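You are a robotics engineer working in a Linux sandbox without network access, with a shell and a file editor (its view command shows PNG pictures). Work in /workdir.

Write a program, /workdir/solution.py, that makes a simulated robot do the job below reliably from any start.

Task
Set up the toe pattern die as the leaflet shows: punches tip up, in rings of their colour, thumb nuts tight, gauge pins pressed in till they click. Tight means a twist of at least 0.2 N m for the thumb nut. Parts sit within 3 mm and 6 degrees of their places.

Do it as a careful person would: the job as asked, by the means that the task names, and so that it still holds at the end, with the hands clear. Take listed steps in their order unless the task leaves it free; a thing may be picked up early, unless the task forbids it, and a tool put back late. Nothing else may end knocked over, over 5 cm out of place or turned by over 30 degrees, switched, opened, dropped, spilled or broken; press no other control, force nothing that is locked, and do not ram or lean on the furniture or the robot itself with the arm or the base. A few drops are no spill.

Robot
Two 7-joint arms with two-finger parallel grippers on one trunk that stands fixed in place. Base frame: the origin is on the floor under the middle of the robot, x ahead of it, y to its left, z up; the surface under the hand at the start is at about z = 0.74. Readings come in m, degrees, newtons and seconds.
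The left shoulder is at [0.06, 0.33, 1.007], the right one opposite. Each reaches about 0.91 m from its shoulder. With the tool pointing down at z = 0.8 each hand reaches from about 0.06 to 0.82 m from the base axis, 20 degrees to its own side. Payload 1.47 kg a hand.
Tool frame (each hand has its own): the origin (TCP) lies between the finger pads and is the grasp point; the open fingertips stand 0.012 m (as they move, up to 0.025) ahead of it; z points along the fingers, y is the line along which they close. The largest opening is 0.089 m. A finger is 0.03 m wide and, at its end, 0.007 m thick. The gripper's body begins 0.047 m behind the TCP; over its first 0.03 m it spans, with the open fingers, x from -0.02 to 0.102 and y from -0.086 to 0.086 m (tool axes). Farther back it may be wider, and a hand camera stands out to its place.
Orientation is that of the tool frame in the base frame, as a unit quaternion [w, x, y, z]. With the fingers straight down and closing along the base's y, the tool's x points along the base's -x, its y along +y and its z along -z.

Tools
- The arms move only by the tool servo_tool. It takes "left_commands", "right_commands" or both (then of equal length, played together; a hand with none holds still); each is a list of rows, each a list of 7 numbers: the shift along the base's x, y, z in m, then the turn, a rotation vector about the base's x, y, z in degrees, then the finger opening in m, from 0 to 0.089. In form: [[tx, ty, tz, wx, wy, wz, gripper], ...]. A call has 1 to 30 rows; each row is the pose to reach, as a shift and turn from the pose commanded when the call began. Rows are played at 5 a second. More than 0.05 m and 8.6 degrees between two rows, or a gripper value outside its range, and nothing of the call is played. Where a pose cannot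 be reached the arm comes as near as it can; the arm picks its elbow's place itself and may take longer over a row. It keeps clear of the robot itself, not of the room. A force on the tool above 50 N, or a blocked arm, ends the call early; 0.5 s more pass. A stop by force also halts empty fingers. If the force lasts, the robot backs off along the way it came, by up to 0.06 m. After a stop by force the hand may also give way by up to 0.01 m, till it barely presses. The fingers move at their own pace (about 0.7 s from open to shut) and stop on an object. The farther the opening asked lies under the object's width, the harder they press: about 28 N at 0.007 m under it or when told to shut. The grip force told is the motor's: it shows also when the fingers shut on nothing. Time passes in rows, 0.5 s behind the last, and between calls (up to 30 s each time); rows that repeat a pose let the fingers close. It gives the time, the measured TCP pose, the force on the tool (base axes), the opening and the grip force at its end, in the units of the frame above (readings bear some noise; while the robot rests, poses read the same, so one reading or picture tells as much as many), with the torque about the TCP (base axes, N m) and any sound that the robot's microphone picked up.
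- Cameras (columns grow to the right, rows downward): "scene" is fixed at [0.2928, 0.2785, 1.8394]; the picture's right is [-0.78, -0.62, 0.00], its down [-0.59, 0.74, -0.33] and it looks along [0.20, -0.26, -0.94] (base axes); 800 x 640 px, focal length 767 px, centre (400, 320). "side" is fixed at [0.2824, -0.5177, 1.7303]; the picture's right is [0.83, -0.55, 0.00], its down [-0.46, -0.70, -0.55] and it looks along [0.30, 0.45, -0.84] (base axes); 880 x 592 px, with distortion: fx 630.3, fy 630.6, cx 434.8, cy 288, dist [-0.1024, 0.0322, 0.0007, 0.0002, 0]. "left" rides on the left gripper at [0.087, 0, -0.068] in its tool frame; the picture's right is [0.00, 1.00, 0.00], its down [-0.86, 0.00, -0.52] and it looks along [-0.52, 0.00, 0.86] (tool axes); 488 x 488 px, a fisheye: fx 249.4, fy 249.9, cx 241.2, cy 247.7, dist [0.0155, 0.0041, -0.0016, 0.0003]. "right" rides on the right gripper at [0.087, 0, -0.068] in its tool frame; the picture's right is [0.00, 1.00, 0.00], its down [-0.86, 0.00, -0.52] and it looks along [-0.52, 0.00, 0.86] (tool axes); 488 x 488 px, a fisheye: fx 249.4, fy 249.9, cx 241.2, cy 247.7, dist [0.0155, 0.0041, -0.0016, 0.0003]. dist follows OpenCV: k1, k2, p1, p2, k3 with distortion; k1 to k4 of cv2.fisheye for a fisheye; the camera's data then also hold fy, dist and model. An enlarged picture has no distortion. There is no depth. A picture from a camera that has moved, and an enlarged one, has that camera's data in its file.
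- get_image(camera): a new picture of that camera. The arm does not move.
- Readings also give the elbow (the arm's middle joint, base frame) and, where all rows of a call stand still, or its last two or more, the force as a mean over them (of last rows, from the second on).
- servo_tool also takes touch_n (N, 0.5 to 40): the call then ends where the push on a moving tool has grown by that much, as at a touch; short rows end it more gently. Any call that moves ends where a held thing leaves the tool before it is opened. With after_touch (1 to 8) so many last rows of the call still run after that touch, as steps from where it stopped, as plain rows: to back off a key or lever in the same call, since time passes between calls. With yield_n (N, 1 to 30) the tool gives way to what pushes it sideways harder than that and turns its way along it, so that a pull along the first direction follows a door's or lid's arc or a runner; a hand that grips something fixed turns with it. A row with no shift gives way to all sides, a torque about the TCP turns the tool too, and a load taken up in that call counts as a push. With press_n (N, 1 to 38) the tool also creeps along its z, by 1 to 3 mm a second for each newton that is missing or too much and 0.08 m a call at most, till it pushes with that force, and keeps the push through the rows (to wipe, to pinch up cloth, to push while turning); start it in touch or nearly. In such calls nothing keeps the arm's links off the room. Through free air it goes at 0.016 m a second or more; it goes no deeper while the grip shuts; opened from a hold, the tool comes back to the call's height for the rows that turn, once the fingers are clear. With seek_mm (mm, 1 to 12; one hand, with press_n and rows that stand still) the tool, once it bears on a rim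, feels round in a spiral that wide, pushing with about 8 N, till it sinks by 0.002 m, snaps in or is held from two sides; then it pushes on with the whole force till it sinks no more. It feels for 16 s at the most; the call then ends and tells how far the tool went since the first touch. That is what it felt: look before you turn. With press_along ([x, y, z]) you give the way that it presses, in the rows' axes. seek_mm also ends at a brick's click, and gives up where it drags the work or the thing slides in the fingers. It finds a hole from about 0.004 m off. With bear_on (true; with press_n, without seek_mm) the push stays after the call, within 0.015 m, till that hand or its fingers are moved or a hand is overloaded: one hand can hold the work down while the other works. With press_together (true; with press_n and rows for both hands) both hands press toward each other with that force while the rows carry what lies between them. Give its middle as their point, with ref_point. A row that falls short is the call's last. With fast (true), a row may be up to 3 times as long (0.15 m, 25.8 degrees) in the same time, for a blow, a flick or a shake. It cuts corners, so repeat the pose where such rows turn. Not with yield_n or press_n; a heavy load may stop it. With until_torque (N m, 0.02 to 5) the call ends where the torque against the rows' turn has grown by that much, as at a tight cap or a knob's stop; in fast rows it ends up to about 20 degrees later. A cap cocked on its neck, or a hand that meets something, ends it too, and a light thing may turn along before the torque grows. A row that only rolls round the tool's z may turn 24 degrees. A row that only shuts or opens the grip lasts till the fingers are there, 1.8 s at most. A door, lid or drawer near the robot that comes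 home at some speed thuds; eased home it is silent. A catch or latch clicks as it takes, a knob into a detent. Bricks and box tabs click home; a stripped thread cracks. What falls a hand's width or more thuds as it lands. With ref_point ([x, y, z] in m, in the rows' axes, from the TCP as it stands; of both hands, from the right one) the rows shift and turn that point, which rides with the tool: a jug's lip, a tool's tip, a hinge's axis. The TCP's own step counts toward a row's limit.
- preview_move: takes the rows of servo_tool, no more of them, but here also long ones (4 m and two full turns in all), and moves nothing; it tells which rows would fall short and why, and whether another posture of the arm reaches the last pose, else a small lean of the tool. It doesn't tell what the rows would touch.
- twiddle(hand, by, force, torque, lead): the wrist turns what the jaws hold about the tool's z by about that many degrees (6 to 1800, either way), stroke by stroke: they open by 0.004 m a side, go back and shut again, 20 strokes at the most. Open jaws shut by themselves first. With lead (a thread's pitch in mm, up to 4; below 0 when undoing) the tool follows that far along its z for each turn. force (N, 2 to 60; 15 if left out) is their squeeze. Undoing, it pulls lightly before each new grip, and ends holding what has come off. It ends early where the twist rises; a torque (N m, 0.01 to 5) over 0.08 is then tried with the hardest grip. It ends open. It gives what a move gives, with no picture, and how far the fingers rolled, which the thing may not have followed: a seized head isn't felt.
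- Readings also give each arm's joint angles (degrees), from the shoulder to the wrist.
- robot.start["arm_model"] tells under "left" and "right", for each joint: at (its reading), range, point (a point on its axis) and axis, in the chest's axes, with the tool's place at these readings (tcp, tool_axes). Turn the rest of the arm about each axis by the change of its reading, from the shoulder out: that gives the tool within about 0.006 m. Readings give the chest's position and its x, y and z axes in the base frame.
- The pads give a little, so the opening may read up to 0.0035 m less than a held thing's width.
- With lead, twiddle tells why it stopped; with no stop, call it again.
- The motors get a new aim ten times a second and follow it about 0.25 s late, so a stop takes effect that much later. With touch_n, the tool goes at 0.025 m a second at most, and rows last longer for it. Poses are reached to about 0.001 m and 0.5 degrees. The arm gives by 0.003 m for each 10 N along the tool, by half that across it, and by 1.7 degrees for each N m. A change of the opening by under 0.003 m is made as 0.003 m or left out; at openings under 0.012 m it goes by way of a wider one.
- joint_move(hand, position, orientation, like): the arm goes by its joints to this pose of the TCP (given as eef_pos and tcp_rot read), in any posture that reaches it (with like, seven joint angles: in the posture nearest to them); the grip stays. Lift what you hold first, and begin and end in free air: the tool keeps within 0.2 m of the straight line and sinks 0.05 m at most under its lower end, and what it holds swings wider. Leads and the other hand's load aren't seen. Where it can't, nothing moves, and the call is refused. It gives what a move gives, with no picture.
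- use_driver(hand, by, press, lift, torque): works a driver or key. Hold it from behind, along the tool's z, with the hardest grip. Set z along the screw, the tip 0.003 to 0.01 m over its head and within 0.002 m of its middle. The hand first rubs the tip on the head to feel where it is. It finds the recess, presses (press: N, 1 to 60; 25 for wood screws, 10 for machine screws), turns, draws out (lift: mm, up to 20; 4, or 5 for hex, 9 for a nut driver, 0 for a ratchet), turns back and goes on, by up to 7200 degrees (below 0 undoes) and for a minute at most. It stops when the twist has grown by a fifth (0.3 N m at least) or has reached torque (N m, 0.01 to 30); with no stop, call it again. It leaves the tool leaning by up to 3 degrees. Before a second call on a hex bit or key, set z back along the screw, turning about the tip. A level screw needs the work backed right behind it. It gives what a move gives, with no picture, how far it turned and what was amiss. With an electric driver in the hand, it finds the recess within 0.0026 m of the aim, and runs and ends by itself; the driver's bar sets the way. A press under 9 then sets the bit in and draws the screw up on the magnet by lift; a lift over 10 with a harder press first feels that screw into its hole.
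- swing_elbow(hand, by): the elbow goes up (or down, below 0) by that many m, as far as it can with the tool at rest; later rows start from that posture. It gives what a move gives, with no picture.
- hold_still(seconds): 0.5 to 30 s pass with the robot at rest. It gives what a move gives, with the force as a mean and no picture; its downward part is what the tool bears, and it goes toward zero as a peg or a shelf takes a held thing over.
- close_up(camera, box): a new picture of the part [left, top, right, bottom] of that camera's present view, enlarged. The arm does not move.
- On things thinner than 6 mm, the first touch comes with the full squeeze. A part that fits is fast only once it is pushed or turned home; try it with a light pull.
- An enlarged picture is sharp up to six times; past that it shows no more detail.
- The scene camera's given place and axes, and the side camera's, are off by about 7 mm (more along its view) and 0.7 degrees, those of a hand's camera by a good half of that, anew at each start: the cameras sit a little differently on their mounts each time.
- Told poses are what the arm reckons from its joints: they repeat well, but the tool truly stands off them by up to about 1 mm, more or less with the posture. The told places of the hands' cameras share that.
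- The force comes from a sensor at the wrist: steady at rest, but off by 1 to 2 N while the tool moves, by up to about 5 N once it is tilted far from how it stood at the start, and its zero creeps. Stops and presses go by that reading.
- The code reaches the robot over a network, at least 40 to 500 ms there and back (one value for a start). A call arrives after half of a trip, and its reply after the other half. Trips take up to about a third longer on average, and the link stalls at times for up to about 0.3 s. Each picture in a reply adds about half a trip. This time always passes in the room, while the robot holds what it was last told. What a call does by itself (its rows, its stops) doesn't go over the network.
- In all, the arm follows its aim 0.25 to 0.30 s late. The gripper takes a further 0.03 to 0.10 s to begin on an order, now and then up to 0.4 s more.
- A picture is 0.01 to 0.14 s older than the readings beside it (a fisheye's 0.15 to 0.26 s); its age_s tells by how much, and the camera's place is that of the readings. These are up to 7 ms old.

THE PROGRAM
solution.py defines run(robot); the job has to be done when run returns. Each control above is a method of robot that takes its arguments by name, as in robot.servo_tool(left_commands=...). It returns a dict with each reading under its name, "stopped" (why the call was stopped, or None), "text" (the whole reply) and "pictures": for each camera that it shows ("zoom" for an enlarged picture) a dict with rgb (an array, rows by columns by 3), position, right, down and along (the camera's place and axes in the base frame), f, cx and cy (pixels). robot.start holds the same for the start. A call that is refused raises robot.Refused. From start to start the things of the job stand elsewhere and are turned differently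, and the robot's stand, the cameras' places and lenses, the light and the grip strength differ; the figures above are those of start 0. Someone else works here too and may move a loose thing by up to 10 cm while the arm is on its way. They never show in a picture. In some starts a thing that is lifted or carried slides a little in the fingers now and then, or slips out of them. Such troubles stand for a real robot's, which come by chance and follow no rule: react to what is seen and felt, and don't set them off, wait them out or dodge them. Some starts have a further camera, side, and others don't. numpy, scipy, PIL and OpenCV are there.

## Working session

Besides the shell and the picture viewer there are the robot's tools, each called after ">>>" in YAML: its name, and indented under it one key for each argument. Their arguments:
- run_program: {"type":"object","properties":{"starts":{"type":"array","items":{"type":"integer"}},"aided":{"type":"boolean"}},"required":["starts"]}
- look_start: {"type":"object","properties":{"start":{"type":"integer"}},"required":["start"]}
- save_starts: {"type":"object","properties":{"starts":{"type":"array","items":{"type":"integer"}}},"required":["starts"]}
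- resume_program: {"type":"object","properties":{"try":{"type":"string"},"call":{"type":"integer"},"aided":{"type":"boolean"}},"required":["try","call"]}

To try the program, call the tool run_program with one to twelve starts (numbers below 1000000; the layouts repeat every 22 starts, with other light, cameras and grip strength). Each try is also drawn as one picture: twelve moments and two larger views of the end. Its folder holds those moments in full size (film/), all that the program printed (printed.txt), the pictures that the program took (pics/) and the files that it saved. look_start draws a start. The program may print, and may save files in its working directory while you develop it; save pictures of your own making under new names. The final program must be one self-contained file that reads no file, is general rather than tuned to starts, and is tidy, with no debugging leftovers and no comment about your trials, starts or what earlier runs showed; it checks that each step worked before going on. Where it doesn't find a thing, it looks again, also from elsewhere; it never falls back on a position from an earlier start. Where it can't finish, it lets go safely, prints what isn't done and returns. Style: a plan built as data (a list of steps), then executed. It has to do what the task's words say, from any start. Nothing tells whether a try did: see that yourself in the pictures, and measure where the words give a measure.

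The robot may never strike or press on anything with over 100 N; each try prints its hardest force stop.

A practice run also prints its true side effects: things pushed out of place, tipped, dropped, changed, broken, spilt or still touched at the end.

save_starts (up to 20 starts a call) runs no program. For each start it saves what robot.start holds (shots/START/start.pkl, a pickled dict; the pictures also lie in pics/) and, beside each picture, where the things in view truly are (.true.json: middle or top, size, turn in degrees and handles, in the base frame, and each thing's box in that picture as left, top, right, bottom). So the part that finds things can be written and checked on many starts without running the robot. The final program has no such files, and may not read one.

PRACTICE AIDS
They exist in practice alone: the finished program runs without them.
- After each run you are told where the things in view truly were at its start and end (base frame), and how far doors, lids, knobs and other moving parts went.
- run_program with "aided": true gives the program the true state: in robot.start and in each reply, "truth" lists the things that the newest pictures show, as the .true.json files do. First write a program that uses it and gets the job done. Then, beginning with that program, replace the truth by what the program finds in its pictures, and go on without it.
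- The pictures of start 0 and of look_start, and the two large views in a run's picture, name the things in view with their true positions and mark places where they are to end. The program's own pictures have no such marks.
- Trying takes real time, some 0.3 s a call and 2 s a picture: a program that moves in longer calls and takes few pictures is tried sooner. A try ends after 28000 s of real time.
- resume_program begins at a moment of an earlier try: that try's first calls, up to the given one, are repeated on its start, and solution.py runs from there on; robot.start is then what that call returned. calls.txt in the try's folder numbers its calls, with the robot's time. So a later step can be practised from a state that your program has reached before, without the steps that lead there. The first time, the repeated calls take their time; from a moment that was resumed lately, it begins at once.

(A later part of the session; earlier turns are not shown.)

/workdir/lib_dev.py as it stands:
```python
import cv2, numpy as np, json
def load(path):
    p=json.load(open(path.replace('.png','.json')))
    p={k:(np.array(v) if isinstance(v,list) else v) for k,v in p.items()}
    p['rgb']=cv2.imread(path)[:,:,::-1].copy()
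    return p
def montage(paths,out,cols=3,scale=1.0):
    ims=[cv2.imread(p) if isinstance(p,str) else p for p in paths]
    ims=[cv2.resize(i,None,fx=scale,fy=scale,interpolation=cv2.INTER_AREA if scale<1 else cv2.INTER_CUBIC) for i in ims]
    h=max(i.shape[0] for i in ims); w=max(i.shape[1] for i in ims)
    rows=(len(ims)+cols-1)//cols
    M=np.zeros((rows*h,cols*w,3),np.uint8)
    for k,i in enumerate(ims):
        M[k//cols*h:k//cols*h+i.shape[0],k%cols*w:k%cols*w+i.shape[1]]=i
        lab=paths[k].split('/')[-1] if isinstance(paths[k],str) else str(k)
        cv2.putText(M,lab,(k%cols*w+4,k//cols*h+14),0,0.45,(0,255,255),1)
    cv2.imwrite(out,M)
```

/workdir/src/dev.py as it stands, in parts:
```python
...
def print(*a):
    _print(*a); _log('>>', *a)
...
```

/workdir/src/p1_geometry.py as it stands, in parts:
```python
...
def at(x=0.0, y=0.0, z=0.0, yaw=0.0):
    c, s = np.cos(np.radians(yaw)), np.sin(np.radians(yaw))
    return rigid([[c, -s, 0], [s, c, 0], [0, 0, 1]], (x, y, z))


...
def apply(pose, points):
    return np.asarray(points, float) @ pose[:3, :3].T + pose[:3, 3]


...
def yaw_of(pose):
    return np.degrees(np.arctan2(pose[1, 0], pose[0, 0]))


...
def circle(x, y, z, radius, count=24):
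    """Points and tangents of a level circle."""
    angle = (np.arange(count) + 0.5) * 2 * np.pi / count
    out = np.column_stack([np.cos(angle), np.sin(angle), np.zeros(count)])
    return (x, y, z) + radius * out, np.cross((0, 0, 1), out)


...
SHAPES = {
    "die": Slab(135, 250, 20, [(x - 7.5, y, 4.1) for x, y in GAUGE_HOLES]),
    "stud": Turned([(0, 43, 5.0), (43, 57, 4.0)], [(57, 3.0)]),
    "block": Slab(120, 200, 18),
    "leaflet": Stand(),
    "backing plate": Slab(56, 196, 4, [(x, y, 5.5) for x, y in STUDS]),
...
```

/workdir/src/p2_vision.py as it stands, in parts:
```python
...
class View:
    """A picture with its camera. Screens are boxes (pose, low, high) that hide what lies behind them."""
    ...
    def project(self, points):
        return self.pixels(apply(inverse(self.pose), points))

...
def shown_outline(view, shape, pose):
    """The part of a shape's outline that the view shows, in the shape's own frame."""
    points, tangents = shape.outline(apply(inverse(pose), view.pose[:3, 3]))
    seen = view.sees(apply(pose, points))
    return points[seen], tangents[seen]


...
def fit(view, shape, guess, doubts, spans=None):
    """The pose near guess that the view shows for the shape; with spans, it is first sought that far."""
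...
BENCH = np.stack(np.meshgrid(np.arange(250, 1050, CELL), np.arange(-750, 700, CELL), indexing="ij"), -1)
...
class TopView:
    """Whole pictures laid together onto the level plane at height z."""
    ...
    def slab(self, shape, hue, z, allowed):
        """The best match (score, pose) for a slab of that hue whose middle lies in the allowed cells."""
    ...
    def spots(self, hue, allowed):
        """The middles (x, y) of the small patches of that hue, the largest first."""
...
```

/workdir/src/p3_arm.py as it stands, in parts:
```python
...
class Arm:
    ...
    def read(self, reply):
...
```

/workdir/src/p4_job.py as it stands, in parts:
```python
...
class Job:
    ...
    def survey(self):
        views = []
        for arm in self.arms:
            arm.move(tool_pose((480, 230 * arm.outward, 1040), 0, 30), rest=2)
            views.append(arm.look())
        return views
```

>>> run_program:
  starts: [3,6,15,19]

```text
start 3: the program ran to its end; ended at 15 s after 6 calls; force stops 0; side effects: none; picture: runs/008_start3/film.png
truly, at the start (base frame, m): backing plate middle [0.754, 0.373, 0.762], turned -79.0 degrees; punch holder middle [0.842, 0.391, 0.769], turned -79.0 degrees; stripper plate middle [0.665, 0.356, 0.763], turned -79.0 degrees; large punch middle [0.565, -0.202, 0.765], turned -84.0 degrees; medium punch middle [0.518, -0.126, 0.765], turned -84.0 degrees; medium punch middle [0.569, -0.242, 0.765], turned -84.0 degrees; medium punch middle [0.601, -0.158, 0.765], turned -84.0 degrees; medium punch middle [0.533, -0.285, 0.765], turned -84.0 degrees; small punch middle [0.521, -0.166, 0.765], turned -84.0 degrees; small punch middle [0.525, -0.206, 0.765], turned -84.0 degrees; small punch middle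 [0.529, -0.246, 0.765], turned -84.0 degrees; small punch middle [0.557, -0.122, 0.765], turned -84.0 degrees; small punch middle [0.561, -0.162, 0.765], turned -84.0 degrees; small punch middle [0.573, -0.282, 0.765], turned -84.0 degrees; urethane spring middle [0.702, -0.385, 0.748], turned -83.0 degrees; urethane spring middle [0.627, -0.371, 0.748], turned -36.0 degrees
truly, at the end (base frame, m): backing plate middle [0.754, 0.373, 0.762], turned -79.0 degrees; punch holder middle [0.842, 0.391, 0.769], turned -79.0 degrees; stripper plate middle [0.665, 0.356, 0.763], turned -79.0 degrees; large punch middle [0.565, -0.202, 0.765], turned -84.0 degrees; medium punch middle [0.518, -0.126, 0.765], turned -84.0 degrees; medium punch middle [0.569, -0.242, 0.765], turned -84.0 degrees; medium punch middle [0.601, -0.158, 0.765], turned -84.0 degrees; medium punch middle [0.533, -0.285, 0.765], turned -84.0 degrees; small punch middle [0.521, -0.166, 0.765], turned -84.0 degrees; small punch middle [0.525, -0.206, 0.765], turned -84.0 degrees; small punch middle [0.529, -0.246, 0.765], turned -84.0 degrees; small punch middle [0.557, -0.122, 0.765], turned -84.0 degrees; small punch middle [0.561, -0.162, 0.765], turned -84.0 degrees; small punch middle [0.573, -0.282, 0.765], turned -84.0 degrees; urethane spring middle [0.702, -0.385, 0.748], turned -83.0 degrees; urethane spring middle [0.627, -0.371, 0.748], turned -36.0 degrees
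259 /workdir/runs/008_start3
real 9.313291311264038 1798179176.7500114

start 6: the program ran to its end; ended at 14 s after 6 calls; force stops 0; side effects: none; picture: runs/008_start6/film.png
truly, at the start (base frame, m): backing plate middle [0.563, 0.224, 0.762], turned -68.0 degrees; punch holder middle [0.647, 0.258, 0.769], turned -68.0 degrees; stripper plate middle [0.48, 0.191, 0.763], turned -68.0 degrees; large punch middle [0.597, -0.378, 0.765], turned -99.0 degrees; medium punch middle [0.569, -0.293, 0.765], turned -99.0 degrees; medium punch middle [0.591, -0.418, 0.765], turned -99.0 degrees; medium punch middle [0.643, -0.344, 0.765], turned -99.0 degrees; medium punch middle [0.546, -0.451, 0.765], turned -99.0 degrees; small punch middle [0.563, -0.332, 0.765], turned -99.0 degrees; small punch middle [0.557, -0.372, 0.765], turned -99.0 degrees; small punch middle [0.551, -0.412, 0.765], turned -99.0 degrees; small punch middle [0.609, -0.299, 0.765], turned -99.0 degrees; small punch middle [0.603, -0.338, 0.765], turned -99.0 degrees; small punch middle [0.585, -0.457, 0.765], turned -99.0 degrees; urethane spring middle [0.407, -0.228, 0.748], turned 48.0 degrees; urethane spring middle [0.69, -0.624, 0.748], turned 167.0 degrees
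truly, at the end (base frame, m): backing plate middle [0.563, 0.224, 0.762], turned -68.0 degrees; punch holder middle [0.647, 0.258, 0.769], turned -68.0 degrees; stripper plate middle [0.48, 0.191, 0.763], turned -68.0 degrees; large punch middle [0.597, -0.378, 0.765], turned -99.0 degrees; medium punch middle [0.569, -0.293, 0.765], turned -99.0 degrees; medium punch middle [0.591, -0.418, 0.765], turned -99.0 degrees; medium punch middle [0.643, -0.344, 0.765], turned -99.0 degrees; medium punch middle [0.546, -0.451, 0.765], turned -99.0 degrees; small punch middle [0.563, -0.332, 0.765], turned -99.0 degrees; small punch middle [0.557, -0.372, 0.765], turned -99.0 degrees; small punch middle [0.551, -0.412, 0.765], turned -99.0 degrees; small punch middle [0.609, -0.299, 0.765], turned -99.0 degrees; small punch middle [0.603, -0.338, 0.765], turned -99.0 degrees; small punch middle [0.585, -0.457, 0.765], turned -99.0 degrees; urethane spring middle [0.407, -0.228, 0.748], turned 48.0 degrees; urethane spring middle [0.69, -0.624, 0.748], turned 167.0 degrees
259 /workdir/runs/008_start6
real 8.76517915725708 1798179176.528643

start 15: the program ran to its end; ended at 16 s after 6 calls; force stops 0; side effects: none; picture: runs/008_start15/film.png
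truly, at the start (base frame, m): backing plate middle [0.646, 0.291, 0.762], turned -82.0 degrees; punch holder middle [0.735, 0.303, 0.769], turned -82.0 degrees; stripper plate middle [0.557, 0.279, 0.763], turned -82.0 degrees; large punch middle [0.582, -0.321, 0.765], turned -77.0 degrees; medium punch middle [0.525, -0.252, 0.765], turned -77.0 degrees; medium punch middle [0.592, -0.36, 0.765], turned -77.0 degrees; medium punch middle [0.612, -0.273, 0.765], turned -77.0 degrees; medium punch middle [0.562, -0.408, 0.765], turned -77.0 degrees; small punch middle [0.534, -0.291, 0.765], turned -77.0 degrees; small punch middle [0.543, -0.33, 0.765], turned -77.0 degrees; small punch middle [0.553, -0.369, 0.765], turned -77.0 degrees; small punch middle [0.564, -0.243, 0.765], turned -77.0 degrees; small punch middle [0.573, -0.282, 0.765], turned -77.0 degrees; small punch middle [0.601, -0.399, 0.765], turned -77.0 degrees; urethane spring middle [0.927, -0.384, 0.748], turned 128.0 degrees; urethane spring middle [0.756, -0.124, 0.748], turned -179.0 degrees
truly, at the end (base frame, m): backing plate middle [0.646, 0.291, 0.762], turned -82.0 degrees; punch holder middle [0.735, 0.303, 0.769], turned -82.0 degrees; stripper plate middle [0.557, 0.279, 0.763], turned -82.0 degrees; large punch middle [0.582, -0.321, 0.765], turned -77.0 degrees; medium punch middle [0.525, -0.252, 0.765], turned -77.0 degrees; medium punch middle [0.592, -0.36, 0.765], turned -77.0 degrees; medium punch middle [0.612, -0.273, 0.765], turned -77.0 degrees; medium punch middle [0.562, -0.408, 0.765], turned -77.0 degrees; small punch middle [0.534, -0.291, 0.765], turned -77.0 degrees; small punch middle [0.543, -0.33, 0.765], turned -77.0 degrees; small punch middle [0.553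, -0.369, 0.765], turned -77.0 degrees; small punch middle [0.564, -0.243, 0.765], turned -77.0 degrees; small punch middle [0.573, -0.282, 0.765], turned -77.0 degrees; small punch middle [0.601, -0.399, 0.765], turned -77.0 degrees; urethane spring middle [0.927, -0.384, 0.748], turned 128.0 degrees; urethane spring middle [0.756, -0.124, 0.748], turned -179.0 degrees
259 /workdir/runs/008_start15
real 10.415042877197266 1798179175.7924879

start 19: the program ran to its end; ended at 15 s after 6 calls; force stops 0; side effects: none; picture: runs/008_start19/film.png
truly, at the start (base frame, m): backing plate middle [0.668, 0.263, 0.762], turned -96.0 degrees; punch holder middle [0.757, 0.253, 0.769], turned -96.0 degrees; stripper plate middle [0.578, 0.273, 0.763], turned -96.0 degrees; large punch middle [0.581, -0.362, 0.765], turned -84.0 degrees; medium punch middle [0.534, -0.286, 0.765], turned -84.0 degrees; medium punch middle [0.585, -0.402, 0.765], turned -84.0 degrees; medium punch middle [0.617, -0.318, 0.765], turned -84.0 degrees; medium punch middle [0.549, -0.445, 0.765], turned -84.0 degrees; small punch middle [0.538, -0.326, 0.765], turned -84.0 degrees; small punch middle [0.541, -0.366, 0.765], turned -84.0 degrees; small punch middle [0.545, -0.406, 0.765], turned -84.0 degrees; small punch middle [0.574, -0.282, 0.765], turned -84.0 degrees; small punch middle [0.577, -0.322, 0.765], turned -84.0 degrees; small punch middle [0.589, -0.442, 0.765], turned -84.0 degrees; urethane spring middle [0.584, -0.069, 0.748], turned -158.0 degrees; urethane spring middle [0.802, -0.527, 0.748], turned 179.0 degrees
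truly, at the end (base frame, m): backing plate middle [0.668, 0.263, 0.762], turned -96.0 degrees; punch holder middle [0.757, 0.253, 0.769], turned -96.0 degrees; stripper plate middle [0.578, 0.273, 0.763], turned -96.0 degrees; large punch middle [0.581, -0.362, 0.765], turned -84.0 degrees; medium punch middle [0.534, -0.286, 0.765], turned -84.0 degrees; medium punch middle [0.585, -0.402, 0.765], turned -84.0 degrees; medium punch middle [0.617, -0.318, 0.765], turned -84.0 degrees; medium punch middle [0.549, -0.445, 0.765], turned -84.0 degrees; small punch middle [0.538, -0.326, 0.765], turned -84.0 degrees; small punch middle [0.541, -0.366, 0.765], turned -84.0 degrees; small punch middle [0.545, -0.406, 0.765], turned -84.0 degrees; small punch middle [0.574, -0.282, 0.765], turned -84.0 degrees; small punch middle [0.577, -0.322, 0.765], turned -84.0 degrees; small punch middle [0.589, -0.442, 0.765], turned -84.0 degrees; urethane spring middle [0.584, -0.069, 0.748], turned -158.0 degrees; urethane spring middle [0.802, -0.527, 0.748], turned 179.0 degrees
259 /workdir/runs/008_start19
real 10.148054361343384 1798179175.7888982
```

```bash
cd /workdir; cat runs/008_start6/log.txt; cat runs/008_start6/calls.txt; cat > tmp/c2.py <<'E'
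import sys,pickle,json,time; sys.path.insert(0,'.')
from lib_dev import *
exec(open('src/p1_geometry.py').read()+open('src/p2_vision.py').read())
ims=[]
for s in (3,6,15,19):
    V=[View(p,screens=sc) for p,sc in pickle.load(open(f'runs/008_start{s}/survey.pkl','rb'))]
    t=time.time(); tv=TopView(V,760); print(time.time()-t)
    al=np.ones(BENCH.shape[:2],bool)
    for k,h in (('die','blue'),('block','wood'),('stripper plate','red'),('backing plate','dark'),('punch holder','light')):
        t=time.time(); sc,P=TopView(V,778).slab(SHAPES[k],h,760,al) if h=='light' else tv.slab(SHAPES[k],h,760 if 'plate' in k else 740,al)
        v=V[1] if k=='block' else V[0]
        f=fit(v,SHAPES[k],P,(10,10,1,.3,.3,5),(10,10,0,0,0,5))
        print(s,k,round(sc,2),P[:2,3],round(yaw_of(P)),f.pose[:3,3].round(1),round(yaw_of(f.pose),1),round(f.support,2),round(time.time()-t,1))
        if k=='die': die=f.pose
    print(np.round(tv.spots('yellow',al)).tolist())
    for v in V:
        f=fit(v,SHAPES['leaflet'],at(die[0,3]+145,die[1,3],740),(30,30,1,.5,1,6),(45,60,0,0,0,12)); print('leaflet',(f.pose[:3,3]-die[:3,3]).round(1),round(yaw_of(f.pose),1),round(f.support,2),f.shown)
        im=v.picture['rgb'][...,::-1].copy()
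        for u in v.project(apply(f.pose,shown_outline(v,SHAPES['leaflet'],f.pose)[0])): cv2.circle(im,(int(u[0]),int(u[1])),1,(0,0,255),-1)
        ims.append(im)
montage(ims,'tmp/a.png',4,0.85)
E
python3 tmp/c2.py
```

```text
>> 259 /workdir/runs/008_start6
  #1 t5 servo l 20  p[492.5, 178.5, 1041.4] g88.9 F[0.1, 0.1, 0.0] j[0, -18, 13, 129, 21, 51, -44] ey0.32 
  #2 t7 servo l 9  p[479.7, 229.8, 1039.8] g88.9 F[0.2, 0.0, -0.2] j[-14, -33, 28, 143, 14, 37, 4] ey0.28 
      aim err [-0.3, -0.2, -0.2, -0.1, 0.3, 0.0]
  #3 get_image {'camera': 'left'}
  #4 t12 servo r 20  p[452.8, -266.0, 1049.4] g88.9 F[-0.9, -0.2, 0.1] j[-23, -31, 35, 132, -1, 61, 56] ey-0.26 
  #5 t14 servo r 9  p[479.6, -230.3, 1039.8] g88.9 F[-1.3, 0.4, 0.7] j[-4, -31, 18, 143, 3, 36, 11] ey-0.30 
      aim err [-0.4, -0.3, -0.2, -0.1, 0.2, 0.0]
  #6 get_image {'camera': 'right'}
>> real 8.76517915725708 1798179176.528643
1 4.7 s servo_tool
2 7.1 s servo_tool
3 7.2 s get_image
4 11.8 s servo_tool
5 14.3 s servo_tool
6 14.3 s get_image
0.3992154598236084
3 die 0.83 [670.  42.] 0 [669.9  47.6 736.6] -0.3 0.69 2.7
3 block 0.89 [ 568. -194.] 5 [ 569.2 -195.   738.2] 5.3 0.97 2.2
3 stripper plate 0.97 [662. 356.] 10 [662.3 354.7 756.4] 10.7 0.92 2.1
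3 backing plate 0.81 [748. 372.] 10 [750.6 372.  754.7] 10.7 0.94 2.0
3 punch holder 1.01 [ 420. -392.] -40 [ 417.9 -394.6  760. ] -45.0 0.0 3.3
[[530.0, -696.0], [808.0, -202.0], [676.0, -188.0], [700.0, -374.0], [628.0, -360.0]]
leaflet [159.2  -9.1   3.7] -0.2 1.0 83
leaflet [172.2  -1.4   3.4] -0.2 0.99 68
0.3503432273864746
6 die 0.9 [ 624. -110.] 0 [ 622.2 -102.7  737.9] -0.0 0.75 2.3
6 block 0.95 [ 598. -378.] -10 [ 599.4 -382.   739.1] -8.9 0.83 1.9
6 stripper plate 0.93 [480. 188.] 20 [478.5 188.4 757. ] 22.0 0.66 1.9
6 backing plate 0.82 [560. 226.] 20 [562.1 219.9 757.4] 22.4 0.52 1.9
6 punch holder 1.08 [ 404. -396.] 65 [ 404. -396.  760.] 65.0 0.0 3.1
[[718.0, -480.0], [756.0, -408.0], [686.0, -618.0], [1036.0, -154.0], [410.0, -228.0], [600.0, -384.0]]
leaflet [133.3   5.    2.1] 6.2 0.99 81
leaflet [138.3   2.    5.3] 6.3 1.0 96
0.3496229648590088
15 die 0.88 [674.  -4.] 0 [ 6.746e+02 -6.000e-01  7.395e+02] 0.5 0.9 2.4
15 block 0.94 [ 582. -316.] 15 [ 582.4 -315.7  742.9] 13.3 0.95 1.9
15 stripper plate 0.95 [554. 288.] 10 [553.8 287.6 760.3] 8.2 0.95 1.8
15 backing plate 0.85 [644. 302.] 10 [643.2 300.5 759.3] 8.2 0.88 2.1
15 punch holder 1.03 [732. 314.] 10 [731.9 313.1 759.9] 8.1 0.64 3.5
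[[812.0, -344.0], [734.0, -174.0], [920.0, -374.0], [754.0, -120.0], [528.0, -736.0], [944.0, 114.0]]
leaflet [162.3  20.7   1.8] -0.4 1.0 79
leaflet [166.3  15.1   0.5] -0.5 0.88 74
0.41005373001098633
19 die 0.88 [672. -62.] 0 [677.3 -61.8 742.6] 0.1 0.93 2.7
19 block 0.95 [ 580. -362.] 5 [ 580.1 -363.8  740.7] 5.7 0.94 2.2
19 stripper plate 0.97 [580. 272.] -5 [579.3 272.  761. ] -6.2 0.98 2.1
19 backing plate 0.86 [670. 264.] -5 [669.  262.2 760.8] -6.1 0.93 1.9
19 punch holder 1.15 [ 404. -396.] 65 [ 404. -396.  760.] 65.0 0.0 3.1
[[742.0, -246.0], [490.0, -166.0], [796.0, -520.0], [580.0, -72.0], [582.0, -366.0]]
leaflet [152.9  -0.2  -2.6] -0.1 0.99 74
leaflet [143.4   2.3  -0.6] 0.6 1.0 83
```

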